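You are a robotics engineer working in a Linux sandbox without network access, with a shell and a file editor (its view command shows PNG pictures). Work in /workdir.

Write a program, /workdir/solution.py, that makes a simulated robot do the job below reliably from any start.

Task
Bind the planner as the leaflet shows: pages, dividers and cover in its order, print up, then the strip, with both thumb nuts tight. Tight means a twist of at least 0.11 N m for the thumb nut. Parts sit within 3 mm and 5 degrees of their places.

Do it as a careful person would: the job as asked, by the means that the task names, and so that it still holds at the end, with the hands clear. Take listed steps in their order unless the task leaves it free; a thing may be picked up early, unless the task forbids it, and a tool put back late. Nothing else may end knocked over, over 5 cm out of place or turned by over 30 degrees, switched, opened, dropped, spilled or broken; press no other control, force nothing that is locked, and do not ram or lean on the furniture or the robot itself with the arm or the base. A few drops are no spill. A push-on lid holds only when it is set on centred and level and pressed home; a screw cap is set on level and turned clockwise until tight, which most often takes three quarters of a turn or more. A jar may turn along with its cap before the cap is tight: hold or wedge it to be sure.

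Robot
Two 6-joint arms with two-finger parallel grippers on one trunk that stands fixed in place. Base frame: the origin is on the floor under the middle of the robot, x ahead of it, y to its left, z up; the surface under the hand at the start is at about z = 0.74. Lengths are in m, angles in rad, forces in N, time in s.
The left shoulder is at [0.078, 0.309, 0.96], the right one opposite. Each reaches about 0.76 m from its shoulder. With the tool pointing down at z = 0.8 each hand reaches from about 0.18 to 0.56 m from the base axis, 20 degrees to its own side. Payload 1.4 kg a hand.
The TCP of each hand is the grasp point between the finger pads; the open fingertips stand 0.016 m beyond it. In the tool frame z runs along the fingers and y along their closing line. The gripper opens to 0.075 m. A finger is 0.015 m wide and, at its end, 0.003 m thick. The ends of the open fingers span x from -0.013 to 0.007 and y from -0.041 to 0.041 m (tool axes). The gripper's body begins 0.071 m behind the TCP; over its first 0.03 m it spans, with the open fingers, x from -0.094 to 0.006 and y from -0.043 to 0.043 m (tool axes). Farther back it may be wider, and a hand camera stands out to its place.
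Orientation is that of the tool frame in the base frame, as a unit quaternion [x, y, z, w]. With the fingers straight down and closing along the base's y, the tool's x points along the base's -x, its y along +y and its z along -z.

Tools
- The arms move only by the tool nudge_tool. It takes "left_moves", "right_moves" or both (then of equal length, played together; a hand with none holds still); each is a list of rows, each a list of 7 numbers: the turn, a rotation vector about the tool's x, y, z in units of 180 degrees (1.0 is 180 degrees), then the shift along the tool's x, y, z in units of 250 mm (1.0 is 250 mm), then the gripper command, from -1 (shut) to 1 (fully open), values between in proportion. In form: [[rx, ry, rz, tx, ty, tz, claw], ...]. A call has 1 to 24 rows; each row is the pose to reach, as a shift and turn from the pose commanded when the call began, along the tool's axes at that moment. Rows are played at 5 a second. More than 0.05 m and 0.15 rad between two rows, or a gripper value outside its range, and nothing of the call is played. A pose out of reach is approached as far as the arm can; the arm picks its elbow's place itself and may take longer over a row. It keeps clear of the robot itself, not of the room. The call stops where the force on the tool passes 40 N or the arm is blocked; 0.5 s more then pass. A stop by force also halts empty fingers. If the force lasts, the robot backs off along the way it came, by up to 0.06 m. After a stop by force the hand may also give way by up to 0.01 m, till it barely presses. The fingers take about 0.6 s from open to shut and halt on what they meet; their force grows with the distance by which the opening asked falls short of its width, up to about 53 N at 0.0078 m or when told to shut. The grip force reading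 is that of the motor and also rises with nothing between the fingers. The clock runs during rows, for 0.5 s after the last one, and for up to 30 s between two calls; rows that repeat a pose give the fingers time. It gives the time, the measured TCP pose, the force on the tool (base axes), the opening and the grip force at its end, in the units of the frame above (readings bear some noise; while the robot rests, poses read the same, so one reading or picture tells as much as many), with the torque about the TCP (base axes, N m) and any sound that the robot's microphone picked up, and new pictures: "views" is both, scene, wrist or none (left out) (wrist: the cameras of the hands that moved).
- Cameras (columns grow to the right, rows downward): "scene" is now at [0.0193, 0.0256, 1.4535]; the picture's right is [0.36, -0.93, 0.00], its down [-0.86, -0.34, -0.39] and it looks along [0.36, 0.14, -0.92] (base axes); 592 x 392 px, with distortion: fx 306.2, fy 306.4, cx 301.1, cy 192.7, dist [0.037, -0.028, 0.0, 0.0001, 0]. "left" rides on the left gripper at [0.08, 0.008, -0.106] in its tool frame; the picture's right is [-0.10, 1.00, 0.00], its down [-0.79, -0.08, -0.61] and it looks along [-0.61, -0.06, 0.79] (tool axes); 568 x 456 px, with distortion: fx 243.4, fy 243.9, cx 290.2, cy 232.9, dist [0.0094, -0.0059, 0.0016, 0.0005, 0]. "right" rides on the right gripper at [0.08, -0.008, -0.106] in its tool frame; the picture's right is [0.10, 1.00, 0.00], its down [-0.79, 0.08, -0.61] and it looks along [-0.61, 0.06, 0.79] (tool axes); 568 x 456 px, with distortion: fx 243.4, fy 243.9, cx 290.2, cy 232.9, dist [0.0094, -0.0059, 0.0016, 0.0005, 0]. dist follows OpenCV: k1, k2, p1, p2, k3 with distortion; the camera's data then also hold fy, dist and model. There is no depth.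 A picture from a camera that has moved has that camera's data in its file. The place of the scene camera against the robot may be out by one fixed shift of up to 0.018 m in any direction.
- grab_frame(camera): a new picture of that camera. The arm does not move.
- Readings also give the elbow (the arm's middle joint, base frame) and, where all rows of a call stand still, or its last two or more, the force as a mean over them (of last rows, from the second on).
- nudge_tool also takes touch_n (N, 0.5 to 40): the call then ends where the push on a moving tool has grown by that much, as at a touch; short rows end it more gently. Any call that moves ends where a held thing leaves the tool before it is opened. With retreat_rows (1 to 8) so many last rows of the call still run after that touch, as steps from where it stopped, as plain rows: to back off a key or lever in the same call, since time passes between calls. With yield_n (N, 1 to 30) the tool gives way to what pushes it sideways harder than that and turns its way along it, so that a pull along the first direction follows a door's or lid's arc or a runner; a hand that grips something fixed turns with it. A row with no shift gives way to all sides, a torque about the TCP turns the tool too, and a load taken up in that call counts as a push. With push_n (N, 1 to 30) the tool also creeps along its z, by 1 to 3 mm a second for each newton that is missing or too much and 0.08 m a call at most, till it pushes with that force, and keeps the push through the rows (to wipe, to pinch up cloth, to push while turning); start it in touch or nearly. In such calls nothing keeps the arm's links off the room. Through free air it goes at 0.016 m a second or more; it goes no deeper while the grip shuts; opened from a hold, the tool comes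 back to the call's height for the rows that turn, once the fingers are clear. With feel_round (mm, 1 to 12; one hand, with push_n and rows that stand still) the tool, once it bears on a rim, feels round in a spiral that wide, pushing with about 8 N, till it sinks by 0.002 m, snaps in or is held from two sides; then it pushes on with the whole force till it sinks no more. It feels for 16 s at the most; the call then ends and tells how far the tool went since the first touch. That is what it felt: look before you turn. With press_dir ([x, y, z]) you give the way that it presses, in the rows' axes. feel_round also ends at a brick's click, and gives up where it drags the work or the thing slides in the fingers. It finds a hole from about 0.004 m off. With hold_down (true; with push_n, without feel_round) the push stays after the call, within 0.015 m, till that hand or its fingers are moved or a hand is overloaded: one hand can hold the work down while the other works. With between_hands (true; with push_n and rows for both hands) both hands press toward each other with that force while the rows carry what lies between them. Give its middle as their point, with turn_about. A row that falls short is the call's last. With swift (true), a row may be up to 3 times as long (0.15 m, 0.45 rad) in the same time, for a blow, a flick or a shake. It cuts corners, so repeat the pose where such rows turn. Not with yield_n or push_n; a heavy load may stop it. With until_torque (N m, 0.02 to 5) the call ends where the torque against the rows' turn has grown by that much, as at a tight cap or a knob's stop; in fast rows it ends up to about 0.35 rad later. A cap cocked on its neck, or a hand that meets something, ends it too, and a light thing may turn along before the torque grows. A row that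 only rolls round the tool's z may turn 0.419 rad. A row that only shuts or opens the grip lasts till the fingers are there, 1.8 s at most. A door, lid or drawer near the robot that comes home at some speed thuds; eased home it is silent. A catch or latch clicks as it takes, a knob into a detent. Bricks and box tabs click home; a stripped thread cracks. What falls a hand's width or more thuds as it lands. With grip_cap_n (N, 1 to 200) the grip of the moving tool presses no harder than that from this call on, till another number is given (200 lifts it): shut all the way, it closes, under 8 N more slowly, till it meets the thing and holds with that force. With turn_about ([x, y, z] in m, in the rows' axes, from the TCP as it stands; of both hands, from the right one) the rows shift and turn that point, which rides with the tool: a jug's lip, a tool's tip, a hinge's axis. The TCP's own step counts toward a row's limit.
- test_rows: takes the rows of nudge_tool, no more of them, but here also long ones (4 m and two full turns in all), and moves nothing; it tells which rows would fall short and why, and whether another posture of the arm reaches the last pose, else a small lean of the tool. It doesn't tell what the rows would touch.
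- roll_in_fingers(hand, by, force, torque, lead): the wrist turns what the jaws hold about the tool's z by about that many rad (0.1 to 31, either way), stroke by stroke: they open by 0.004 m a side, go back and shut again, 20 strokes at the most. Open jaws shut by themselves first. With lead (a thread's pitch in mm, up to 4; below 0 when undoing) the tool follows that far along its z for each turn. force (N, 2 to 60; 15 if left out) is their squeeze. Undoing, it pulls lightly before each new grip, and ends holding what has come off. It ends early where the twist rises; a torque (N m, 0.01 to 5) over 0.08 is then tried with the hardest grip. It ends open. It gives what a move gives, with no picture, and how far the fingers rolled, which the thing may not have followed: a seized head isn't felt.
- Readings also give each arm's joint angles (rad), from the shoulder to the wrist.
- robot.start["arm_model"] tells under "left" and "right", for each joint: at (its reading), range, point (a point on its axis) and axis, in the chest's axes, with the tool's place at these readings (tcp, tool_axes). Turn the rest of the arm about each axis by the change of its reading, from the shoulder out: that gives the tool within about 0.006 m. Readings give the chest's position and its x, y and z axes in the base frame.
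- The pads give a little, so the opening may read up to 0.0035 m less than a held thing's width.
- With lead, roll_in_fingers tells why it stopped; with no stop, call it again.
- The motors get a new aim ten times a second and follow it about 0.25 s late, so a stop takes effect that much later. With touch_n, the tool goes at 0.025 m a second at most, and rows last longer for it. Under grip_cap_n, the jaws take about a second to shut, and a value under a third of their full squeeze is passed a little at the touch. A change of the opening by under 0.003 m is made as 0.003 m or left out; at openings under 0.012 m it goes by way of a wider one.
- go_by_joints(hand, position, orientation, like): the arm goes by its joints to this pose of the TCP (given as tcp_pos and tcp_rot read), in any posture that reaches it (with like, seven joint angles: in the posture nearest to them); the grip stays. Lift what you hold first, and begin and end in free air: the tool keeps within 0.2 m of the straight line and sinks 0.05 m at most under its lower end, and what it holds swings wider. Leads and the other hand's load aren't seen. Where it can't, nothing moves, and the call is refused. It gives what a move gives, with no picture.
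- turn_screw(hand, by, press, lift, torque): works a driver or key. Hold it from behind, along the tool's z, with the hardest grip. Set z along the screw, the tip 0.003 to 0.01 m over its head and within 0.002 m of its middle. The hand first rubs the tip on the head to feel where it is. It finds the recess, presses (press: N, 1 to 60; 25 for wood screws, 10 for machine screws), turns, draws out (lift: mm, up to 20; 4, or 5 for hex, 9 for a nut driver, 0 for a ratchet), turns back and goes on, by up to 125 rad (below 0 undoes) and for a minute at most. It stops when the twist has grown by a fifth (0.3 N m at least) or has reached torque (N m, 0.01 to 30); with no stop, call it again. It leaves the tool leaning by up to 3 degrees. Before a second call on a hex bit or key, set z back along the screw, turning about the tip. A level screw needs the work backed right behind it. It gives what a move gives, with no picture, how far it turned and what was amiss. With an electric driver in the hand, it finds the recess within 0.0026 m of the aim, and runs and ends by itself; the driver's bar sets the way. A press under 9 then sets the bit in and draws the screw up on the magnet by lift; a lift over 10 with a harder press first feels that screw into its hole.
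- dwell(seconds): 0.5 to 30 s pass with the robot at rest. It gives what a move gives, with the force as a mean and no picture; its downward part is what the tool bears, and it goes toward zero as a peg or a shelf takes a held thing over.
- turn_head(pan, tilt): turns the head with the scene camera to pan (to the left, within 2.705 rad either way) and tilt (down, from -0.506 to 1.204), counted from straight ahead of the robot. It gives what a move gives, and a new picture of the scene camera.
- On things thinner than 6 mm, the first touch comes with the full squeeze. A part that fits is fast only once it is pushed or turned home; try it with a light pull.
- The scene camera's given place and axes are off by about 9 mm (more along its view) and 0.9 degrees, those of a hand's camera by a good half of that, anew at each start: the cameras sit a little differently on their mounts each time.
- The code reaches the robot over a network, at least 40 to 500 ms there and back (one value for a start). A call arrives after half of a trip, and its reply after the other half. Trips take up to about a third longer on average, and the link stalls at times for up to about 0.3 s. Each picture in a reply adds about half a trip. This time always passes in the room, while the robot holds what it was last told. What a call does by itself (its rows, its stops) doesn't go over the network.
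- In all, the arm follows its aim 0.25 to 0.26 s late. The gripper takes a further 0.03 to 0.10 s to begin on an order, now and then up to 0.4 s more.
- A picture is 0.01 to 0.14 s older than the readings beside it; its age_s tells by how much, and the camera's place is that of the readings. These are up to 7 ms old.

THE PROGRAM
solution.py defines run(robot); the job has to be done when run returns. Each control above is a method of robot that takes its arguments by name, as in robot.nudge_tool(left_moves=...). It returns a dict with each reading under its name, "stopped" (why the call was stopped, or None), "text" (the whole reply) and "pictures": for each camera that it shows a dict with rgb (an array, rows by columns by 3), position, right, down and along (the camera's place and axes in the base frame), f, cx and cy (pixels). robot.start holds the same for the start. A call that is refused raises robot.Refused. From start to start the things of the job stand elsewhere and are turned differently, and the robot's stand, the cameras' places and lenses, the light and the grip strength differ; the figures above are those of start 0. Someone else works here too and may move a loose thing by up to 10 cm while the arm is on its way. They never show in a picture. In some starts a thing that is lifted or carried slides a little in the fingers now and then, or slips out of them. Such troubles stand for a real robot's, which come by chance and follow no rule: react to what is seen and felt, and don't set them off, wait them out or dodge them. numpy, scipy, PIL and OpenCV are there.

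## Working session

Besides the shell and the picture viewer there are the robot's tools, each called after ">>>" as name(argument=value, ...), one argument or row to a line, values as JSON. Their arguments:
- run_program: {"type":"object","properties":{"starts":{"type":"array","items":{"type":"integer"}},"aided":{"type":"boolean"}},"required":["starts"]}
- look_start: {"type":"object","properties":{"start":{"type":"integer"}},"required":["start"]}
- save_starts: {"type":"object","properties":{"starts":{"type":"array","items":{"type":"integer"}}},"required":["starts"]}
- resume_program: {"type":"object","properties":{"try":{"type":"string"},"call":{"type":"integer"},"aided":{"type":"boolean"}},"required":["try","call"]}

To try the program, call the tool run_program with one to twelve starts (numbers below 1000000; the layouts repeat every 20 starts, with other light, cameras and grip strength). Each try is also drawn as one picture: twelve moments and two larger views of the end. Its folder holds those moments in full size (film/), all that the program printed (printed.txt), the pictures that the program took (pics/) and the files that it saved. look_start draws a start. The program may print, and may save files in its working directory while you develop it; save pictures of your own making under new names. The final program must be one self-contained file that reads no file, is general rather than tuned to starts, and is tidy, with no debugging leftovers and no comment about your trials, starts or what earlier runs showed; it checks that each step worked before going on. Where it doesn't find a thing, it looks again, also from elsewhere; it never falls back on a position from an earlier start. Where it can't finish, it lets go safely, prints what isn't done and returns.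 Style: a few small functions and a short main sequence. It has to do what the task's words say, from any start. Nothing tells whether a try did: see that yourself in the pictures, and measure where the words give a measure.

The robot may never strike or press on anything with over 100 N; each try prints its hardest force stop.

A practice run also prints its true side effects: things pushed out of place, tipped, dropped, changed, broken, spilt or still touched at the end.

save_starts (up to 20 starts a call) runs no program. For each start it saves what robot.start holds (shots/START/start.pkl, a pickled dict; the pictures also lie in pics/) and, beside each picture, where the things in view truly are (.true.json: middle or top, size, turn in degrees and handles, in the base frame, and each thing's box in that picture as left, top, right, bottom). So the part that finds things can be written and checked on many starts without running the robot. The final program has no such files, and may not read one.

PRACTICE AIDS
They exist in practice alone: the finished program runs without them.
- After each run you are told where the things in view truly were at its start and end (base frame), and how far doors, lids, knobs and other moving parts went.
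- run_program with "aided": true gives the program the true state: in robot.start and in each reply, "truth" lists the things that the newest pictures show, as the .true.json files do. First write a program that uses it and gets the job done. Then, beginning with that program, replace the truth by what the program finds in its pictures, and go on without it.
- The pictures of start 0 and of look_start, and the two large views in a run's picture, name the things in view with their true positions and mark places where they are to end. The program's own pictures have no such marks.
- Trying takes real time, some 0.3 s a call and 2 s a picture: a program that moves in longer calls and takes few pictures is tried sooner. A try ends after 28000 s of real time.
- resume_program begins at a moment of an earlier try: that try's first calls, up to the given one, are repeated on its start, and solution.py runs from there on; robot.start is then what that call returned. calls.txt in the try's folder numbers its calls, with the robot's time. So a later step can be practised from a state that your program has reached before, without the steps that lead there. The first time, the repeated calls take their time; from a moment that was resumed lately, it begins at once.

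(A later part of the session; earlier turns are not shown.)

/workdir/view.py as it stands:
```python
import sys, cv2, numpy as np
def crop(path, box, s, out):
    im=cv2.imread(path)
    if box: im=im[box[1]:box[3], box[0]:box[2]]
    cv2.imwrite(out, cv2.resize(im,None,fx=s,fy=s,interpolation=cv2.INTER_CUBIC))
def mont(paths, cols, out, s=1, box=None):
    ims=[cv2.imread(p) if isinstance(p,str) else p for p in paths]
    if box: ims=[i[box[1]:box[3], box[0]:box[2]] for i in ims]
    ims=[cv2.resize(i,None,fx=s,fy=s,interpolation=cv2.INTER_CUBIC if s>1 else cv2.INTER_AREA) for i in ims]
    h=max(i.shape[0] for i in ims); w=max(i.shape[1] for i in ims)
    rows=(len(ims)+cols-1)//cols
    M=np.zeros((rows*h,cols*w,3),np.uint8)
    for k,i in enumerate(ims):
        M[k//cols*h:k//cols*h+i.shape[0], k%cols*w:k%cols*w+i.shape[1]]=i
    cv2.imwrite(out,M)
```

View /workdir/v/a.png

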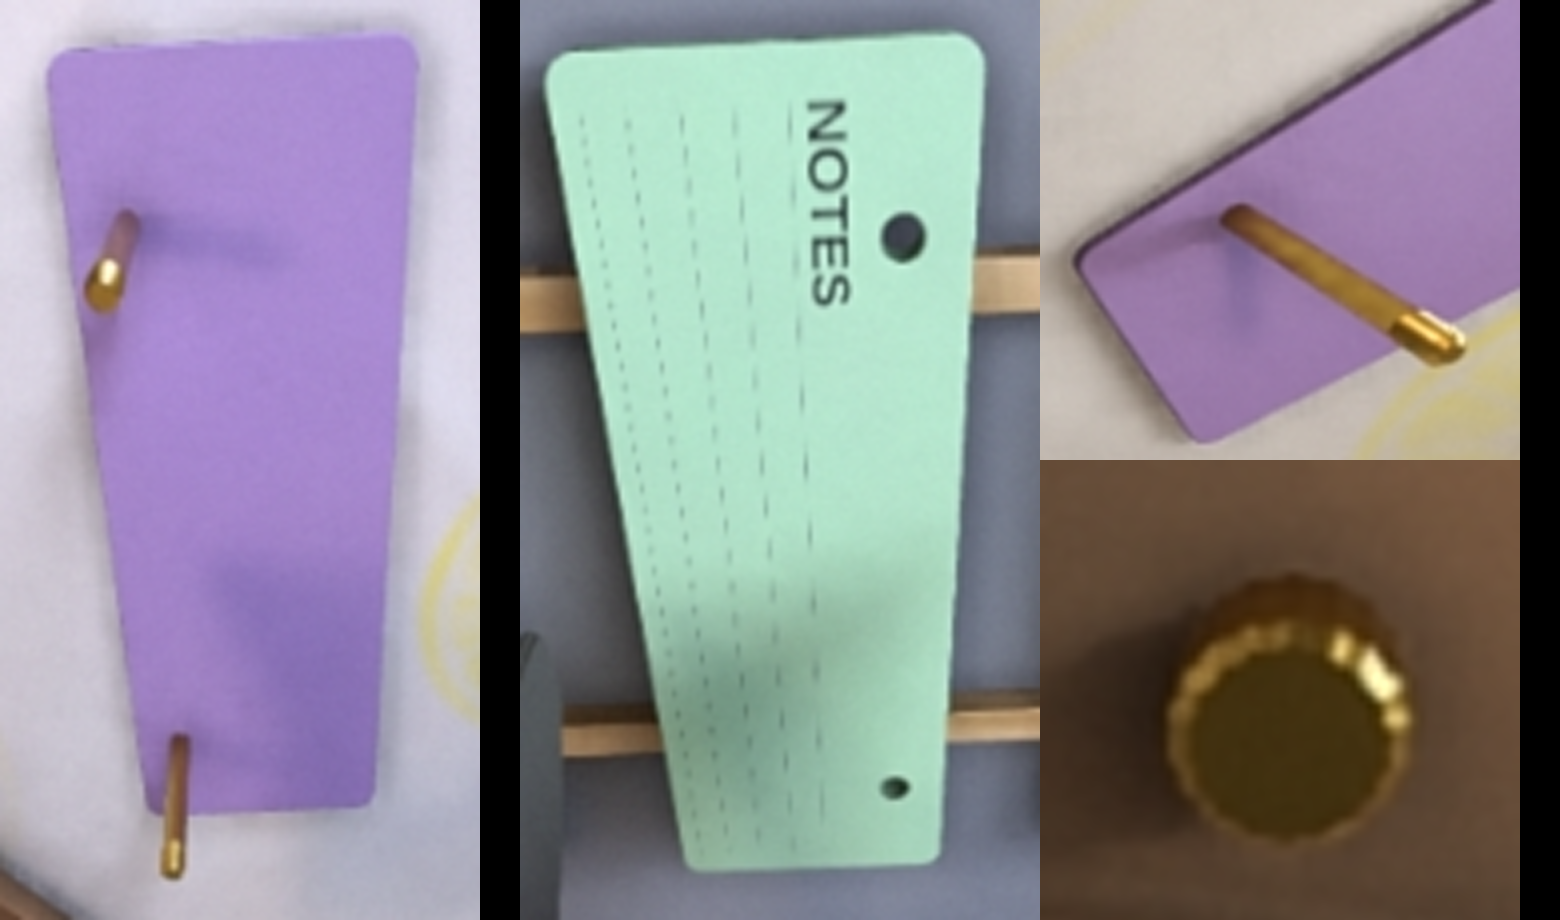

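```bash
cd /workdir; df -h . | tail -1
cat > kin.py <<'EOF'
import numpy as np
from scipy.spatial.transform import Rotation as Rot

def rotv(w):
    a = np.sqrt(w[0]**2+w[1]**2+w[2]**2)
    if a < 1e-12: return np.eye(3)
    x, y, z = w[0]/a, w[1]/a, w[2]/a
    K = np.array([[0, -z, y], [z, 0, -x], [-y, x, 0]])
    return np.eye(3) + np.sin(a)*K + (1-np.cos(a))*K@K

def frame(p=(0, 0, 0), R=None):
    T = np.eye(4); T[:3, 3] = p
    if R is not None: T[:3, :3] = R
    return T
def inv(T): return frame(-T[:3, :3].T@T[:3, 3], T[:3, :3].T)
def logr(R): return Rot.from_matrix(R).as_rotvec()
def rz(a): return rotv([0, 0, a])
def ortho(R):
    u, _, v = np.linalg.svd(R); return u@v
def wrap(a): return (a+np.pi) % (2*np.pi)-np.pi
DOWN = np.diag([-1., 1, -1])
J = [0, 1, 3, 4, 5, 6]

class Chain:
    def __init__(s, model, chest):
        s.at = np.array(model['at'])[J]
        s.lo, s.hi = np.array(model['range'])[J].T
        s.pt = np.array(model['point'])[J] + chest
        s.ax = np.array(model['axis'])[J]; s.ax /= np.linalg.norm(s.ax, axis=1)[:, None]
        s.T0 = frame(np.array(model['tcp'])+chest, ortho(np.array(model['tool_axes']).T))
        z = s.ax[5]
        c = s.pt[5] + z*((s.pt[4]-s.pt[5])@z)
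        s.c_tool = (inv(s.T0)@np.r_[c, 1])[:3]
        s.L = [np.linalg.norm(a-b) for a, b in ((s.pt[2], s.pt[1]), (s.pt[3], s.pt[2]), (c, s.pt[3]))]
        s.r0 = np.linalg.norm((s.pt[1]-s.pt[0])[:2])
        a0 = s.angles(s.T0)
        s.sign = np.ones(6)
        for i in range(6):
            s.sign[i] = np.sign(wrap(s.angles(s.fk(s.at+0.05*np.eye(6)[i]))[i]-a0[i]))
        s.a0 = a0
    def fk(s, q, axes=False):
        T = np.eye(4); A = []
        for i in range(6):
            A.append((T[:3, :3]@s.pt[i]+T[:3, 3], T[:3, :3]@s.ax[i]))
            R = rotv(s.ax[i]*(q[i]-s.at[i]))
            T = T@frame(s.pt[i]-R@s.pt[i], R)
        T = T@s.T0
        return (T, A) if axes else T
    def jac(s, q):
        T, A = s.fk(q, True)
        return np.array([np.r_[np.cross(a, T[:3, 3]-p), a] for p, a in A]).T
    def angles(s, T):
        c = T[:3, :3]@s.c_tool+T[:3, 3]
        d = c-s.pt[0]
        az = np.arctan2(d[1], d[0])
        R = rz(-az)@T[:3, :3]
        z = R[:, 2]
        a4 = np.arctan2(z[0], z[2]) % (2*np.pi)
        a5 = np.arcsin(np.clip(z[1], -1, 1))
        e = np.array([np.cos(a4), 0, -np.sin(a4)])
        a6 = np.arctan2(e@R[:, 1], e@R[:, 0])
        r = np.hypot(d[0], d[1])-s.r0-s.L[2]*np.sin(a4)
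        h = c[2]-s.pt[1][2]-s.L[2]*np.cos(a4)
        k = (r*r+h*h-s.L[0]**2-s.L[1]**2)/(2*s.L[0]*s.L[1])
        if abs(k) > 1: return None
        a3 = np.arccos(k)
        a2 = np.arctan2(r, h)-np.arctan2(s.L[1]*np.sin(a3), s.L[0]+s.L[1]*k)
        return np.array([az, a2, a3, a4-a2-a3, a5, a6])
    def ik(s, T):
        a = s.angles(T)
        if a is None: return None
        q = s.at+s.sign*(a-s.a0)
        q[5] = wrap(q[5])
        return q

def tcp(r, h):
    return frame(r[h+'_tcp_pos'], Rot.from_quat(r[h+'_tcp_rot']).as_matrix())
EOF
python3 - <<'EOF'
import sys; sys.path.insert(0,'/workdir')
from kin import *
import pickle
np.set_printoptions(precision=4,suppress=True,linewidth=150)
d=pickle.load(open('/workdir/shots/0/start.pkl','rb'))
for h in ('left','right'):
    C=Chain(d['arm_model'][h],np.array(d['chest position']))
    print(C.L,C.c_tool,C.sign,C.a0,C.at, C.r0)
    for s in (1,4,7,12):
        e=pickle.load(open(f'/workdir/shots/{s}/start.pkl','rb'))
        T=tcp(e,h); q=C.ik(T)
        print(q-np.array(e['arm_model'][h]['at'])[J], (C.fk(q)-T)[:3,3]*1000)
EOF
```

```text
/dev/vda        252G  1.4G   80G   2% /
[np.float64(0.2639981439328693), np.float64(0.2522610156167615), np.float64(0.07392339814282908)] [-0.0439  0.     -0.1663] [-1.  1.  1.  1.  1.  1.] [ 0.4638  0.1063  1.4121  1.6225  0.0124 -0.4579] [-0.4639  0.1065  1.6521  1.3825  1.5832 -0.458 ] 0.01999049774267765
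[ 0.0006  0.0009 -0.0008  0.0003  0.0001  0.0003] [ 0.0013  0.0004 -0.0001]
[ 0.0004  0.0007 -0.001   0.0009  0.0001 -0.0002] [-0.0025 -0.0016 -0.0193]
[ 0.0004 -0.0004  0.0011 -0.0012  0.0005  0.0017] [-0.0031  0.0026  0.0021]
[-0.0004 -0.0013  0.0012 -0.0011 -0.0009 -0.0004] [-0.0015  0.0022  0.0022]
[np.float64(0.2640212302069664), np.float64(0.25228868385244707), np.float64(0.07405766812563148)] [-0.0441 -0.0001 -0.1663] [ 1.  1.  1.  1. -1. -1.] [ 0.1458  0.313   1.3216  1.503   0.0126 -0.1438] [0.1459 0.3131 1.5617 1.2628 1.5582 0.1438] 0.020011246837716035
[-0.0004 -0.0003  0.0009 -0.0005  0.0007 -0.0001] [ 0.     -0.0023 -0.0018]
[-0.0001 -0.0019  0.0016 -0.0015 -0.0007 -0.0007] [-0.0031 -0.0067 -0.0044]
[-0.0003 -0.0004  0.0011 -0.0009 -0.0003  0.    ] [0.0022 0.0009 0.0028]
[-0.0004 -0.0012  0.0024 -0.0019 -0.0011 -0.0002] [-0.0022  0.0057  0.0034]
```

```bash
cd /workdir; cat > dev.py <<'EOF'
import pickle, numpy as np
from kin import *
np.set_printoptions(precision=4, suppress=True, linewidth=160)
class Arm:
    def __init__(s, robot, h, log):
        s.robot, s.h, s.r, s.log = robot, h, robot.start, log
        s.C = Chain(robot.start['arm_model'][h], np.array(robot.start['chest position']))
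        s.cmd = tcp(s.r, h); s.g = 1
    def play(s, Ts, tag=None, views='none', **kw):
        rows = []
        for T in Ts:
            D = inv(s.cmd)@T
            rows.append([float(v) for v in np.r_[logr(D[:3, :3])/np.pi, D[:3, 3]/0.25, s.g]])
        s.r = s.robot.nudge_tool(**{s.h+'_moves': rows}, views=views, **kw)
        s.cmd = Ts[-1]
        s.log.append(dict(h=s.h, tag=tag, cmd=s.cmd, r=s.r))
        if s.r['stopped']: print('STOP', tag, s.r['stopped'])
        return s.r
    def go(s, T, tag=None, hold=0, step=0.03, **kw):
        d = T[:3, 3]-s.cmd[:3, 3]; w = logr(T[:3, :3]@s.cmd[:3, :3].T)
        n = int(max(1, np.ceil(np.linalg.norm(d)/step), np.ceil(np.linalg.norm(w)/0.13)))
        Ts = [frame(s.cmd[:3, 3]+d*k/n, rotv(w*k/n)@s.cmd[:3, :3]) for k in range(1, n+1)]+[T]*hold
        while len(Ts) > 24:
            s.play(Ts[:24]); Ts = Ts[24:]
        return s.play(Ts, tag, **kw)
def down(p, yaw, pitch=0, roll=0):
    return frame(p, rz(yaw)@rotv([roll, 0, 0])@rotv([0, -pitch, 0])@DOWN)
EOF
cat > solution.py <<'EOF'
import sys; sys.path.insert(0,'/workdir')
from dev import *
def run(robot):
    log=[]
    tr = {t['name']: t for t in robot.start['truth']}
    L = Arm(robot,'left',log)
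    g = np.array(tr['green page block']['centre'])
    T = down([g[0]+0.01,g[1],0.835], np.radians(tr['green page block']['yaw']))
    L.go(T,'init',views='wrist')
    q0 = L.C.ik(T)
    for j in range(6):
        amp = [0.008,0.008,0.008,0.012,0.012,0.015][j]
        for k in [2,4,6,5,4,3,2,1,0,-2,-4,-6,-5,-4,-3,-2,-1,0,2,0]:
            L.go(L.C.fk(q0+np.eye(6)[j]*k*amp),(j,k*amp),views='wrist')
    pickle.dump((robot.start,log),open('log.pkl','wb'))
EOF
```

```text
(no output)
```

>>> run_program(
  starts=[1],
  aided=true,
)

```text
start 1: the program ran to its end; ended at 145 s after 121 calls; force stops 0; side effects: none; picture: runs/004_start1/film.png
truly, at the start (base frame, m): planner back cover middle [0.516, 0.165, 0.764], turned 130.0 degrees; green page block middle [0.419, 0.425, 0.756], turned 4.0 degrees; green divider middle [0.412, -0.222, 0.753], turned 1.0 degrees; yellow page block middle [0.425, 0.337, 0.756], turned 4.0 degrees; yellow divider middle [0.408, -0.046, 0.753], turned 1.0 degrees; pink page block middle [0.413, 0.513, 0.756], turned 4.0 degrees; pink divider middle [0.41, -0.134, 0.753], turned 1.0 degrees; planner front cover middle [0.569, 0.435, 0.753], turned -86.0 degrees; binding strip middle [0.558, -0.181, 0.754], turned -89.0 degrees; thumb nut middle [0.35, 0.032, 0.747], turned -173.0 degrees; thumb nut middle [0.522, -0.031, 0.751], turned -66.0 degrees; brown divider tray middle [0.462, -0.133, 0.746], turned -89.0 degrees; grey page tray middle [0.474, 0.429, 0.746], turned -86.0 degrees
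truly, at the end (base frame, m): planner back cover middle [0.516, 0.165, 0.764], turned 130.0 degrees; green page block middle [0.419, 0.425, 0.756], turned 4.0 degrees; green divider middle [0.412, -0.222, 0.753], turned 1.0 degrees; yellow page block middle [0.425, 0.337, 0.756], turned 4.0 degrees; yellow divider middle [0.408, -0.046, 0.753], turned 1.0 degrees; pink page block middle [0.413, 0.513, 0.756], turned 4.0 degrees; pink divider middle [0.41, -0.134, 0.753], turned 1.0 degrees; planner front cover middle [0.569, 0.435, 0.753], turned -86.0 degrees; binding strip middle [0.558, -0.181, 0.754], turned -89.0 degrees; thumb nut middle [0.35, 0.032, 0.747], turned -173.0 degrees; thumb nut middle [0.522, -0.031, 0.751], turned -66.0 degrees; grey page tray middle [0.474, 0.429, 0.746], turned -86.0 degrees; brown divider tray middle [0.462, -0.133, 0.746], turned -89.0 degrees
```

```bash
cd /workdir; ls runs; cat > an1.py <<'EOF'
from dev import *
import sys
st,log=pickle.load(open(sys.argv[1]+'/log.pkl','rb'))
C=Chain(st['arm_model']['left'],np.array(st['chest position']))
q0=C.ik(log[0]['cmd'])
for j in range(6):
    L=[e for e in log if isinstance(e['tag'],tuple) and e['tag'][0]==j]
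    print('J',j+1)
    print(' cmd',' '.join('%4.0f'%(1000*e['tag'][1]) for e in L))
    print(' got',' '.join('%4.0f'%(1000*(C.ik(tcp(e['r'],'left'))-q0)[j]) for e in L))
    print(' oth',np.round(1000*(C.ik(tcp(L[-1]['r'],'left'))-q0)))
EOF
python3 an1.py runs/004*
```

```text
002_start1
003_start0
004_start1
J 1
 cmd   16   32   48   40   32   24   16    8    0  -16  -32  -48  -40  -32  -24  -16   -8    0   16    0
 got   12   26   42   40   36   32   21   16    8   -9  -29  -41  -41  -38  -29  -26  -13  -10   10    5
 oth [  5. -16.   7.  -1.   4.  -5.]
J 2
 cmd   16   32   48   40   32   24   16    8    0  -16  -32  -48  -40  -32  -24  -16   -8    0   16    0
 got   -3   12   25   27   27   27   28   26   25   10   -8  -22  -23  -23  -22  -22  -22  -19   -7   -6
 oth [ 4. -6.  5. -0.  4. -6.]
J 3
 cmd   16   32   48   40   32   24   16    8    0  -16  -32  -48  -40  -32  -24  -16   -8    0   16    0
 got    6   17   33   34   34   35   27   26   24    5  -18  -28  -29  -28  -28  -22  -16   -7   11   16
 oth [ 3. -6. 16. -4.  4. -5.]
J 4
 cmd   24   48   72   60   48   36   24   12    0  -24  -48  -72  -60  -48  -36  -24  -12    0   24    0
 got   11   33   50   54   54   46   31   19    7  -14  -34  -59  -67  -65  -52  -45  -33  -17    3    6
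 oth [ 0. -6. 11.  6.  3. -3.]
J 5
 cmd   24   48   72   60   48   36   24   12    0  -24  -48  -72  -60  -48  -36  -24  -12    0   24    0
 got    6   32   53   57   55   49   36   28   12  -11  -29  -56  -61  -59  -51  -37  -30  -12    9   11
 oth [ 1. -3.  6.  0. 11. -3.]
J 6
 cmd   30   60   90   75   60   45   30   15    0  -30  -60  -90  -75  -60  -45  -30  -15    0   30    0
 got   12   42   69   76   71   57   44   28   15  -11  -45  -70  -77  -72  -58  -43  -31  -15   15   15
 oth [-1. -2.  3. -1.  8. 15.]
```

```bash
cd /workdir
cat > vis.py <<'EOF'
import numpy as np, cv2
from kin import *
from scipy.ndimage import map_coordinates, gaussian_filter1d

class Pic:
    def __init__(s, p):
        s.rgb = p['rgb']; s.img = p['rgb'].astype(np.float32)
        s.K = np.array([[p['f'], 0, p['cx']], [0, p.get('fy', p['f']), p['cy']], [0, 0, 1.]])
        s.dist = np.array(p['dist'], float)
        s.T = frame(p['position'], ortho(np.array([p['right'], p['down'], p['along']]).T))
    def px(s, P):
        x, y = P[..., 0]/P[..., 2], P[..., 1]/P[..., 2]
        k1, k2, p1, p2, k3 = s.dist
        r = np.minimum(x*x+y*y, 3.0); g = 1+r*(k1+r*(k2+r*k3))
        return np.stack([s.K[0, 0]*(x*g+2*p1*x*y+p2*(r+2*x*x))+s.K[0, 2], s.K[1, 1]*(y*g+p1*(r+2*y*y)+2*p2*x*y)+s.K[1, 2]], -1)
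    def ray(s, uv):
        n = cv2.undistortPoints(np.array(uv, float).reshape(-1, 1, 2), s.K, s.dist).reshape(-1, 2)
        return np.c_[n, np.ones(len(n))]
    def at(s, uv, img=None):
        img = s.img if img is None else img
        sh = uv.shape[:-1]
        u = uv.reshape(-1, 2)
        return np.stack([map_coordinates(img[..., c], [u[:, 1], u[:, 0]], order=1, mode='nearest') for c in range(img.shape[2])], -1).reshape(*sh, -1)

def ap(T, P): return np.asarray(P)@T[:3, :3].T+T[:3, 3]

def rectify(pic, Tco, z, box, res=0.00025):
    x = np.arange(box[0], box[1], res); y = np.arange(box[3], box[2], -res)
    X, Y = np.meshgrid(x, y)
    uv = pic.px(ap(Tco, np.stack([X, Y, 0*X+z], -1))).astype(np.float32)
    return cv2.remap(pic.rgb[..., ::-1].copy(), uv[..., 0], uv[..., 1], cv2.INTER_CUBIC)

def outline(L, W, n=(30, 14), margin=0.007):
    P, N = [], []
    for sg in (1, -1):
        for x in np.linspace(-L/2+margin, L/2-margin, n[0]): P.append([x, sg*W/2, 0]); N.append([0, sg, 0])
        for y in np.linspace(-W/2+margin, W/2-margin, n[1]): P.append([sg*L/2, y, 0]); N.append([sg, 0, 0])
    return np.array(P), np.array(N, float)

def edges(pic, Tco, P, N, reach):
    uv = pic.px(ap(Tco, P))
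    t = pic.px(ap(Tco, P+1e-3*np.cross([0, 0, 1], N)))-uv; t /= np.linalg.norm(t, axis=1)[:, None]
    n = np.c_[t[:, 1], -t[:, 0]]
    n *= np.sign(((pic.px(ap(Tco, P+1e-3*N))-uv)*n).sum(1))[:, None]
    s = np.arange(-reach-2, reach+2.01, 0.25)
    prof = sum(pic.at(uv[:, None]+s[None, :, None]*n[:, None]+k*t[:, None]) for k in (-1, 0, 1))/3
    g = np.linalg.norm(gaussian_filter1d(prof, 2.0, axis=1, order=1), axis=2)*4
    w = np.exp(-0.5*(s/reach)**2)*(np.abs(s) <= reach)
    k = np.clip((g*w).argmax(1), 1, len(s)-2); i = np.arange(len(P))
    for _ in range(3):
        k = np.clip(k+(g[i, k+1] > g[i, k])*1-(g[i, k-1] > g[i, k])*1, 1, len(s)-2)
    a, b, c = g[i, k-1], g[i, k], g[i, k+1]
    d = s[k]+0.25*np.clip(0.5*(a-c)/np.minimum(a-2*b+c, -1e-6), -1, 1)
    return uv+d[:, None]*n, n, b

def nudge(T, x): return T@frame(x[:3], rotv(x[3:]))

def solve(res, T, scale=0.3, it=6):
    for _ in range(it):
        r = res(T)
        Jm = np.array([(res(nudge(T, 1e-5*e))-r)/1e-5 for e in np.eye(6)]).T
        w = 1/(1+(r/scale)**2)
        T = nudge(T, -np.linalg.solve(Jm.T@(Jm*w[:, None]), Jm.T@(w*r)))
    return T

def fit(pic, Tco, P, N, reaches=(12, 6, 3, 2)):
    for reach in reaches:
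        uv, n, g = edges(pic, Tco, P, N, reach)
        res = lambda T: ((pic.px(ap(T, P))-uv)*n).sum(1)
        Tco = solve(res, Tco, reach/6)
    return Tco, res(Tco)
EOF
cat > an2.py <<'EOF'
from dev import *; from vis import *; from view import mont
import sys
st,log=pickle.load(open('runs/004_start1/log.pkl','rb'))
pic=Pic(log[0]['r']['pictures']['left'])
ims=[]
for t in st['truth']:
    if 'block' in t['name']:
        T=inv(pic.T)@frame([*t['centre'][:2],0.76],rz(np.radians(t['yaw'])))
        P,N=outline(.15,.056)
        ims.append(rectify(pic,T,0,(-.085,.085,-.04,.04)))
        T2,r=fit(pic,T,P,N,(20,12,6,3,2))
        W=pic.T@T2
        print(t['name'],W[:3,3],np.degrees(logr(W[:3,:3])),np.median(abs(r)))
        ims.append(rectify(pic,T2,0,(-.085,.085,-.04,.04)))
mont(ims,2,'v/a.png')
EOF
python3 an2.py
```

```text
green page block [0.4236 0.423  0.751 ] [-1.989  -0.3653  3.7357] 0.06692449541928044
yellow page block [0.4297 0.3336 0.7451] [-15.953   -1.0392   3.6078] 0.06987283938035999
pink page block [0.4178 0.5117 0.7452] [ 1.3929 -0.6658  3.7652] 0.09233233684423144
```

View /workdir/v/a.png

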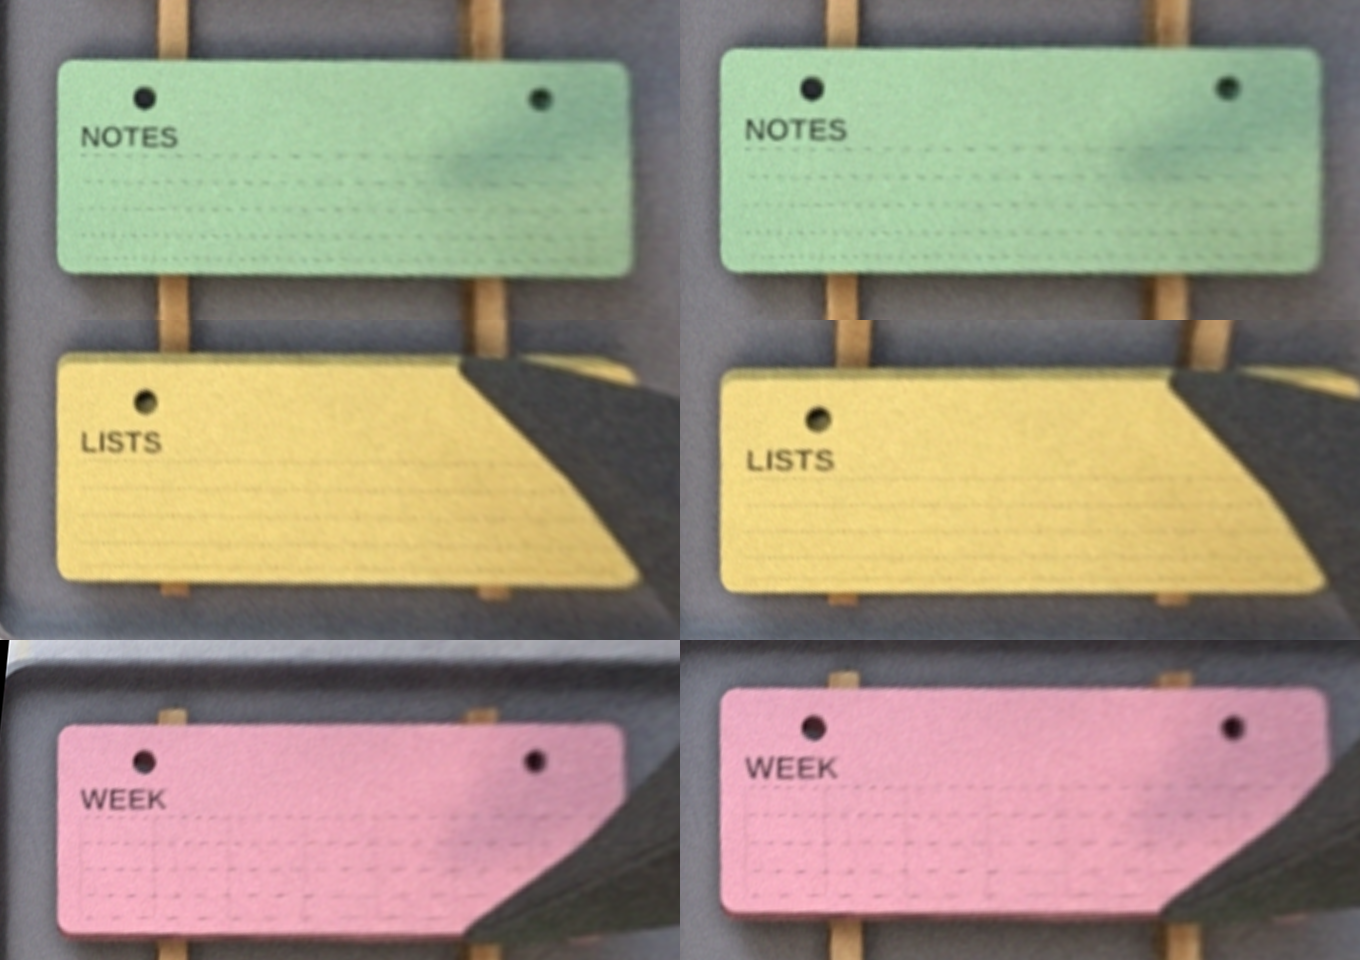

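```bash
cd /workdir; cat > an3.py <<'EOF'
from dev import *; from vis import *; from view import mont
st,log=pickle.load(open('runs/004_start1/log.pkl','rb'))
C=Chain(st['arm_model']['left'],np.array(st['chest position']))
t=[t for t in st['truth'] if t['name']=='green page block'][0]
W0=frame([*t['centre'][:2],0.76],rz(np.radians(t['yaw'])))
W=W0
P,N=outline(.15,.056)
out=[]
for e in log:
    if not e['r'].get('pictures'): continue
    pic=Pic(e['r']['pictures']['left'])
    T,r=fit(pic,inv(pic.T)@W,P,N,(20,12,6,3,2))
    W=pic.T@T
    out.append((e,pic,T,r))
X=inv(tcp(out[0][0]['r'],'left'))@out[0][1].T
print(X)
q0=C.ik(log[0]['cmd'])
for j in range(6):
    L=[o for o in out if isinstance(o[0]['tag'],tuple) and o[0]['tag'][0]==j]
    qe=np.array([C.ik(o[1].T@inv(X))-q0 for o in L])*1000
    qt=np.array([C.ik(W0@inv(o[2])@inv(X))-q0 for o in L])*1000
    print('J',j+1, np.median([np.median(abs(o[3])) for o in L]).round(2))
    print(' enc ',' '.join('%4.0f'%v for v in qe[:,j]))
    print(' diff',' '.join('%4.0f'%v for v in (qt-qe)[:,j]))
    print(' mean',(qt-qe).mean(0).round(1),'sd',(qt-qe).std(0).round(1))
    Ws=np.array([(o[1].T@o[2])[:3,3] for o in L])*1000
    for a in range(3): print('  '+'xyz'[a]+'  ',' '.join('%4.1f'%v for v in Ws[:,a]-W0[a,3]*1000))
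EOF
python3 an3.py
```

```text
[[-0.0978 -0.7871 -0.609   0.0804]
 [ 0.9952 -0.0776 -0.0594  0.0091]
 [-0.0005 -0.6119  0.7909 -0.1056]
 [ 0.      0.      0.      1.    ]]
J 1 0.08
 enc    12   27   42   40   37   32   22   16    7   -9  -29  -40  -41  -37  -29  -26  -12   -9   10    6
 diff    8    9    5   15   17   18   19   18   22   28   20   25   23   15    6   13   16   15    6   15
 mean [ 15.6 -11.6  -2.2   9.9  25.2  20.4] sd [6.3 1.6 3.  2.5 4.9 3.1]
  x    0.8  0.6  0.8 -0.3 -0.7 -1.0 -1.2 -1.0 -0.8 -1.4 -0.9 -0.7 -0.1 -0.2  0.5  0.2  0.4  0.5  0.6 -0.5
  y   -2.7 -2.0 -2.3  0.4  1.3  2.4  3.0  2.2  2.6  4.3  3.3  3.2  1.8  0.2 -1.8 -0.7 -1.3 -1.1 -1.8  1.8
  z   -5.5 -5.7 -6.0 -6.0 -5.9 -5.6 -5.5 -5.8 -5.6 -5.6 -5.2 -5.1 -4.6 -5.1 -5.1 -5.2 -5.3 -5.4 -5.5 -5.4
J 2 0.07
 enc    -3   14   25   28   28   27   27   26   26    9   -8  -22  -22  -22  -21  -21  -21  -20   -6   -6
 diff  -18  -20  -18  -10  -10  -12  -11   -9   -9   -7   -7   -4  -13  -13  -14  -15  -14  -14  -16  -13
 mean [ 20.4 -12.4  -0.3   6.7  28.9  22.9] sd [2.2 4.  3.1 2.3 3.5 2.1]
  x   -2.5 -2.6 -2.8 -1.9 -1.8 -1.6 -1.2 -0.9 -0.6  0.2 -0.4  0.8 -0.1 -0.2 -0.4 -0.5 -0.6 -0.9 -2.0 -1.0
  y    1.1  1.1  1.3  2.0  1.9  2.0  1.7  1.8  1.8  2.1  1.4  1.7  1.5  1.6  1.7  1.7  1.6  1.4  1.2  1.4
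  z   -8.1 -7.9 -8.0 -5.7 -5.6 -5.3 -4.9 -4.8 -4.7 -2.8 -4.4 -3.0 -4.7 -4.9 -5.1 -5.2 -5.4 -5.5 -7.2 -5.1
J 3 0.07
 enc     3   15   32   32   31   31   24   24   23    4  -18  -31  -31  -31  -31  -22  -20  -10   11   12
 diff    1  -10   -3    0   -0    0    1   -0    1    1    0    4    3    3    3   -4   -1    4  -11   -2
 mean [ 18.7 -11.8  -0.5   7.4  26.9  21.4] sd [2.3 1.7 3.9 2.8 4.1 2.3]
  x   -1.4 -2.7 -2.0 -1.6 -1.4 -1.2 -1.4 -1.2 -0.8  1.7  1.4  1.1  0.4  0.4  0.2 -1.1 -0.3 -0.7 -1.9 -0.6
  y    1.4  1.1  1.4  1.3  1.5  1.5  1.4  1.5  1.5  1.9  1.7  1.8  1.5  1.4  1.5  1.1  1.4  1.6  1.2  1.2
  z   -5.1 -6.1 -5.3 -5.1 -5.1 -5.0 -5.2 -5.2 -5.2 -4.3 -4.2 -4.8 -5.3 -5.3 -5.3 -5.7 -5.5 -5.3 -6.1 -5.1
J 4 0.08
 enc    11   34   53   58   54   47   32   18    8  -13  -33  -59  -64  -62  -51  -43  -32  -16    5    7
 diff    4   -6   -1    8   11   12   11   13   19   16   15   17  -45  -46    6    9    9    3    4   11
 mean [ 17.9 -15.1   4.2   3.6  25.7  20.7] sd [ 2.8 15.  22.9 17.3  4.4  2.8]
  x   -3.0 -4.0 -3.3 -2.2 -1.5  0.1 -0.1 -0.3  0.4  1.4  1.0  1.4  2.6  2.1 -0.8 -0.9 -1.0 -1.8 -2.5 -0.6
  y    0.5  0.6  0.5  0.7  1.1  1.7  1.5  1.6  1.8  2.1  2.2  2.4  2.3  2.0  1.8  0.9  1.4  0.9  0.4  1.3
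  z   -5.0 -4.5 -4.7 -5.0 -5.2 -5.4 -5.3 -5.5 -5.6 -5.5 -5.2 -5.7 -6.2 -5.9 -5.3 -5.0 -4.9 -4.9 -5.0 -5.3
J 5 0.07
 enc     6   32   52   56   54   48   38   28   13  -10  -30  -56  -60  -58  -52  -37  -29  -13    9   11
 diff   29   17   17   23   23   30   24   28   38   30   21   39   32   30   28   28   25   20   13   23
 mean [ 18.  -10.4  -2.9   9.9  26.   21.4] sd [2.9 1.2 2.2 2.2 6.6 2.7]
  x   -0.9 -1.0 -1.2 -1.1 -0.9 -0.7 -0.5 -0.7  0.2 -0.1 -0.1  0.3 -0.1  0.1 -0.6 -0.7 -0.7 -0.4 -0.7 -0.5
  y    2.2  2.6  3.4  2.1  1.9  1.2  0.6  0.8  0.9 -0.1 -0.2 -0.8  0.6  1.3  1.9  2.1  2.1  2.1  2.6  0.5
  z   -5.3 -5.1 -5.3 -5.2 -5.2 -5.3 -5.3 -5.2 -5.5 -5.5 -5.1 -5.3 -5.1 -5.0 -5.2 -5.2 -5.4 -5.3 -5.0 -5.2
J 6 0.08
 enc    14   43   70   77   72   58   45   29   16  -11  -44  -69  -74  -70  -56  -42  -30  -14   16   17
 diff   13    8    8   18   20   22   19   25   20   24   29   28   22   20   18   16   19   13   10   20
 mean [14.8 -9.4 -5.  11.4 22.7 18.7] sd [2.  1.7 3.  2.5 3.8 5.7]
  x    0.1 -0.6 -0.7 -0.8 -0.6 -0.7 -0.8 -0.6 -0.7 -0.8 -0.7 -0.6 -0.6 -0.4 -0.3 -0.4 -0.2 -0.3 -0.4 -0.6
  y    0.8  0.5  0.5  1.4  1.3  1.4  1.2  1.3  1.3  1.5  1.7  1.1  1.0  0.5  0.4  0.1  0.1  0.6 -0.1  1.0
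  z   -5.4 -5.3 -5.3 -5.2 -5.4 -5.2 -5.3 -5.4 -5.1 -5.1 -5.4 -5.1 -5.3 -5.4 -5.5 -5.1 -5.1 -4.9 -5.4 -5.2
```

```bash
cd /workdir; cat > solution.py <<'EOF'
import sys; sys.path.insert(0,'/workdir')
from dev import *
def run(robot):
    log=[]
    tr = {t['name']: t for t in robot.start['truth']}
    L = Arm(robot,'left',log)
    g = np.array(tr['green page block']['centre'])
    T = down([g[0]+0.01,g[1],0.835], np.radians(tr['green page block']['yaw']))
    L.go(T,'init',views='wrist',hold=6)
    q0 = L.C.ik(T)
    for j in range(6):
        amp = [0.008,0.008,0.008,0.012,0.012,0.015][j]
        for k in [2,4,6,4,2,0,-2,-4,-6,-4,-2,0,2,0]:
            L.go(L.C.fk(q0+np.eye(6)[j]*k*amp),(j,k*amp),views='wrist',hold=6)
    for d in ([0,.03,0],[0,0,0],[.03,0,0],[0,0,0],[0,0,.03],[0,0,0]):
        L.go(frame(d)@T,'step',views='wrist')
        for i in range(6):
            r=robot.grab_frame(camera='left'); log.append(dict(h='left',tag='after',cmd=L.cmd,r=r))
    print(r.keys(), r['text'])
    pickle.dump((robot.start,log),open('log.pkl','wb'))
EOF
```

```text
(no output)
```

>>> run_program(
  starts=[1],
  aided=true,
)

```text
start 1: the program ran to its end; ended at 229 s after 127 calls; force stops 0; side effects: none; picture: runs/005_start1/film.png
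truly, at the start (base frame, m): planner back cover middle [0.516, 0.165, 0.764], turned 130.0 degrees; green page block middle [0.419, 0.425, 0.756], turned 4.0 degrees; green divider middle [0.412, -0.222, 0.753], turned 1.0 degrees; yellow page block middle [0.425, 0.337, 0.756], turned 4.0 degrees; yellow divider middle [0.408, -0.046, 0.753], turned 1.0 degrees; pink page block middle [0.413, 0.513, 0.756], turned 4.0 degrees; pink divider middle [0.41, -0.134, 0.753], turned 1.0 degrees; planner front cover middle [0.569, 0.435, 0.753], turned -86.0 degrees; binding strip middle [0.558, -0.181, 0.754], turned -89.0 degrees; thumb nut middle [0.35, 0.032, 0.747], turned -173.0 degrees; thumb nut middle [0.522, -0.031, 0.751], turned -66.0 degrees; brown divider tray middle [0.462, -0.133, 0.746], turned -89.0 degrees; grey page tray middle [0.474, 0.429, 0.746], turned -86.0 degrees
truly, at the end (base frame, m): planner back cover middle [0.516, 0.165, 0.764], turned 130.0 degrees; green page block middle [0.419, 0.425, 0.756], turned 4.0 degrees; green divider middle [0.412, -0.222, 0.753], turned 1.0 degrees; yellow page block middle [0.425, 0.337, 0.756], turned 4.0 degrees; yellow divider middle [0.408, -0.046, 0.753], turned 1.0 degrees; pink page block middle [0.413, 0.513, 0.756], turned 4.0 degrees; pink divider middle [0.41, -0.134, 0.753], turned 1.0 degrees; planner front cover middle [0.569, 0.435, 0.753], turned -86.0 degrees; binding strip middle [0.558, -0.181, 0.754], turned -89.0 degrees; thumb nut middle [0.35, 0.032, 0.747], turned -173.0 degrees; thumb nut middle [0.522, -0.031, 0.751], turned -66.0 degrees; grey page tray middle [0.474, 0.429, 0.746], turned -86.0 degrees; brown divider tray middle [0.462, -0.133, 0.746], turned -89.0 degrees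; planner leaflet middle [0.797, 0.153, 0.873], turned -91.0 degrees
dict_keys(['stopped', 'text', 'taken', 'truth', 'pictures']) taken
```

```bash
cd /workdir; sed -i "s#runs/004_start1#runs/005_start1#" an3.py; cat >> an3.py <<'EOF'
for o in out:
    e=o[0]
    if e['tag'] in('step','after'):
        cam=W0@inv(o[2])@inv(X); enc=o[1].T@inv(X)
        print(e['tag'],e['r'].get('t'),e['r']['pictures']['left']['age_s'],'enc',((enc-e['cmd'])[:3,3]*1000).round(1),'true',((cam-e['cmd'])[:3,3]*1000).round(1))
EOF
python3 an3.py | tail -n +5
```

```text
J 1 0.07
 enc    12   26   43   36   20    5  -15  -26  -46  -40  -20   -9   12    6
 diff   14    8   13   19   17   16   22   26   19   14   22   13   12   18
 mean [ 16.6 -11.1  -2.9   9.9  26.5  21.2] sd [4.6 1.6 3.  2.8 6.  3.6]
  x    0.1  0.3 -0.1 -1.2 -0.7 -1.2 -1.0 -0.9 -0.8 -0.3 -0.0  0.1  0.1 -0.8
  y   -0.3 -0.4 -0.7  1.5  2.0  1.7  1.5  2.0  1.9 -0.0 -0.1 -0.5 -0.4  1.9
  z   -5.6 -5.7 -5.8 -5.9 -5.7 -5.5 -5.4 -5.1 -4.8 -4.8 -5.2 -5.5 -5.7 -5.7
J 2 0.08
 enc    -7    6   21   21   20   20   18   -2  -18  -18  -17  -15  -10  -10
 diff  -10  -12  -11  -12  -12  -11  -10   -6  -12  -12  -14  -14  -14  -12
 mean [ 19.1 -11.6  -0.5   7.5  26.5  21.3] sd [2.3 2.  3.3 2.8 3.8 2.1]
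  x   -0.8 -0.9 -1.3 -1.4 -1.2 -0.7 -1.0 -0.6  0.0  0.1 -0.2 -0.8 -0.6 -0.5
  y    1.4  1.8  2.0  2.1  2.0  1.9  1.9  1.8  1.7  1.8  1.5  1.5  1.3  1.4
  z   -5.8 -5.6 -5.6 -5.3 -4.9 -4.7 -4.3 -4.7 -4.5 -4.8 -5.2 -5.6 -5.6 -5.3
J 3 0.08
 enc    15   32   57   53   36   15   -0  -15  -31  -31  -30  -16   -1   -1
 diff   -8    1  -10   -9   -1   -4    0    1    3    2    2    2   -4   -3
 mean [ 17.6 -11.1  -2.1   8.6  25.4  20.4] sd [2.4 2.4 4.3 3.2 4.4 2.6]
  x   -0.9 -1.2 -1.1 -1.5 -1.0 -0.6 -0.6 -0.4  0.0  0.1 -0.3 -0.9 -1.1 -0.8
  y    1.3  1.5  0.8  0.9  1.4  1.2  1.7  1.4  1.6  1.4  1.3  1.0  1.3  1.2
  z   -5.3 -5.1 -5.5 -5.3 -5.0 -5.2 -5.0 -5.3 -5.2 -5.2 -5.2 -5.3 -5.4 -5.3
J 4 0.08
 enc    21   41   59   56   29   12  -18  -41  -71  -64  -37   -8    8    4
 diff    9    9    5    7    9    6    9    8    0 -136    6    9    2    6
 mean [ 16.4 -22.   14.3  -3.8  24.8  19.6] sd [ 7.5 34.6 51.3 36.9 11.5  8.6]
  x   -1.5 -2.0 -2.3 -1.4 -0.6 -0.2 -0.0  0.4  0.9  7.7 -0.3 -1.1 -1.3 -0.3
  y    1.1  0.7  0.8  0.8  1.5  1.2  1.3  1.2  1.3  1.8  1.1  1.0  0.8  1.0
  z   -5.2 -5.0 -4.9 -5.2 -5.4 -5.3 -5.3 -5.3 -5.5 -8.1 -5.2 -5.2 -5.1 -5.4
J 5 0.08
 enc     8   32   57   54   38   12  -12  -36  -61  -58  -33  -10   14   11
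 diff   30   22   22   25   24   31   33   26   20   16   25   27   24   27
 mean [ 16.6 -10.3  -3.2  10.4  25.1  20.9] sd [2.9 1.6 2.9 2.6 4.3 2.6]
  x   -0.5 -0.7 -0.7 -0.4  0.0 -0.4 -0.3 -0.1  0.0 -0.1 -0.6 -0.4 -0.8 -0.3
  y    1.9  1.8  1.9  1.2  0.5  0.8  0.7  0.3  0.3  1.1  1.2  1.4  1.4  0.8
  z   -5.3 -5.2 -5.2 -5.1 -5.1 -5.2 -5.3 -5.3 -5.3 -5.5 -5.4 -5.1 -5.2 -5.2
J 6 0.08
 enc    22   52   79   73   45   14  -17  -47  -79  -71  -37   -9   18   10
 diff   20   17   18   21   18   18   19   23   25   21   20   17   17   19
 mean [ 14.9 -10.2  -3.3  10.5  23.8  19.5] sd [1.8 1.8 3.1 2.9 3.1 2.1]
  x   -0.2  0.0 -0.2 -0.2 -0.2 -0.3 -0.3 -0.2 -0.2 -0.6 -0.3 -0.4 -0.4 -0.4
  y    0.7  0.9  0.5  0.6  0.7  0.5  0.8  0.9  0.5  1.0  0.7  0.7  0.7  1.0
  z   -5.1 -5.2 -5.2 -5.2 -5.4 -5.0 -5.1 -5.2 -5.6 -5.4 -5.2 -5.1 -5.0 -4.9
step 205.5 0.117 enc [-0.2  0.6  5.3] true [  0.7 -12.5   9.8]
after None 0.109 enc [-2.5  2.4  5.1] true [-1.3 -2.4 10.8]
after None 0.115 enc [-2.5  2.4  5.1] true [-1.3 -2.5 10.9]
after None 0.11 enc [-2.5  2.4  5.1] true [-1.3 -2.4 10.8]
after None 0.102 enc [-2.5  2.4  5.1] true [-1.2 -2.7 11. ]
after None 0.104 enc [-2.4  2.4  5.1] true [-1.1 -2.6 11. ]
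after None 0.103 enc [-2.4  2.4  5.1] true [-1.2 -2.4 10.9]
step 209.4 0.123 enc [-1.5  4.  -2.1] true [-0.8 12.3  5.5]
after None 0.108 enc [-0.7  1.9 -2.8] true [ 0.  -1.4  2.3]
after None 0.124 enc [-0.6  1.9 -2.7] true [ 0.2 -1.5  2.3]
after None 0.099 enc [-0.6  1.9 -2.8] true [ 0.2 -1.2  2.3]
after None 0.101 enc [-0.6  1.9 -2.8] true [ 0.1 -1.5  2.2]
after None 0.116 enc [-0.6  1.9 -2.8] true [ 0.1 -1.5  2.2]
after None 0.108 enc [-0.7  1.9 -2.8] true [ 0.  -1.4  2.2]
step 213.3 0.112 enc [2.9 6.3 7.2] true [ 0.4 19.   6.1]
after None 0.104 enc [-2.7  3.8  5.8] true [-7.4  1.1 13.9]
after None 0.102 enc [-2.8  3.6  5.7] true [-4.7  0.4 12.4]
after None 0.128 enc [-2.8  3.6  5.7] true [-4.6  1.2 12.4]
after None 0.12 enc [-2.8  3.5  5.7] true [-5.   0.9 12.6]
after None 0.128 enc [-2.7  3.5  5.7] true [-3.4  0.7 11.9]
after None 0.117 enc [-2.7  3.5  5.8] true [-3.9  0.3 12.1]
step 217.5 0.127 enc [-11.   -4.  -11.7] true [-19.6  -7.2  -3.9]
after None 0.119 enc [-4.1 -1.  -6.9] true [-3.6 -4.8 -2.6]
after None 0.097 enc [-4.1 -1.  -6.9] true [-3.1 -4.3 -2.4]
after None 0.103 enc [-4.1 -1.  -6.9] true [-3.  -4.9 -2.4]
after None 0.125 enc [-4.1 -0.9 -6.9] true [-3.1 -4.3 -2.3]
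after None 0.107 enc [-4.2 -0.9 -6.9] true [-3.  -4.5 -2.3]
after None 0.099 enc [-4.2 -0.9 -6.9] true [-3.  -4.4 -2.2]
step 221.7 0.118 enc [ -5.9  -2.  -13.9] true [ -5.1  -4.3 -15. ]
after None 0.12 enc [ -8.1  -2.4 -12.4] true [-6.7 -6.5 -8.3]
after None 0.126 enc [ -8.1  -2.4 -12.3] true [-6.8 -6.7 -8.3]
after None 0.108 enc [ -8.   -2.4 -12.3] true [-6.8 -6.8 -8.2]
after None 0.103 enc [ -8.   -2.4 -12.2] true [-6.7 -6.4 -8.1]
after None 0.122 enc [ -8.   -2.4 -12.1] true [-6.7 -6.7 -8. ]
after None 0.124 enc [ -7.9  -2.4 -12.1] true [-6.5 -6.3 -7.9]
step 225.8 0.113 enc [-1.3  0.   8.8] true [-1.6 -3.3 15.5]
after None 0.102 enc [1.1 0.7 7.8] true [ 1.8 -3.8 13.2]
after None 0.117 enc [1.3 0.8 7.8] true [ 1.9 -3.1 13. ]
after None 0.116 enc [1.2 0.8 7.6] true [ 1.8 -3.4 13. ]
after None 0.112 enc [1.1 0.8 7.6] true [ 1.8 -3.7 12.9]
after None 0.127 enc [1.1 0.8 7.6] true [ 1.8 -3.6 12.9]
after None 0.102 enc [1.1 0.8 7.5] true [ 1.7 -3.1 12.8]
```

```bash
cd /workdir
cat > solution.py <<'EOF'
import sys; sys.path.insert(0,'/workdir')
from dev import *
def run(robot):
    log=[]
    L = Arm(robot,'left',log)
    T = down([0.40,0.17,0.85], np.radians(-30))
    L.go(T,'init',hold=6)
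    q0 = L.C.ik(T)
    band=np.array([.006,.024,.018,.013,.012,.015])
    d=np.array([1,1,1,-1,1,1])
    for mode in ('fast','slow','pulse'):
        for k in range(16):
            q=q0+0.001*k
            back=q-d*(band+0.02); fwd=q+d*band
            if mode=='fast': Q=[back]*4+[fwd]*5
            if mode=='slow': Q=[back]*4+[q-d*band+d*2*band*i/10 for i in range(1,11)]+[fwd]*4
            if mode=='pulse':
                Q=[]
                for i in range(10): Q+=[q+(-1)**i*(band+0.012)*(1-i/12)]*2
                Q+=[q]*3
            L.play([L.C.fk(x) for x in Q],(mode,k),views='wrist')
    for k in range(30):
        L.play([L.C.fk(q0+d*(band+0.0015*k))]*3,('creep',k),views='wrist')
    pickle.dump((robot.start,log),open('log.pkl','wb'))
EOF
cat > an4.py <<'EOF'
from dev import *; from vis import *
import sys
st,log=pickle.load(open(sys.argv[1]+'/log.pkl','rb'))
C=Chain(st['arm_model']['left'],np.array(st['chest position']))
q0=C.ik(log[0]['cmd'])
L=[e for e in log if isinstance(e['tag'],tuple)]
X=np.mean([inv(tcp(e['r'],'left'))@Pic(e['r']['pictures']['left']).T for e in L],0); X[:3,:3]=ortho(X[:3,:3])
for mode in dict.fromkeys(e['tag'][0] for e in L):
    M=[e for e in L if e['tag'][0]==mode]
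    q=np.array([C.ik(Pic(e['r']['pictures']['left']).T@inv(X))-q0 for e in M])*1000
    print(mode)
    for j in range(6): print('  J%d'%(j+1),' '.join('%5.1f'%v for v in q[:,j]))
EOF
```

```text
(no output)
```

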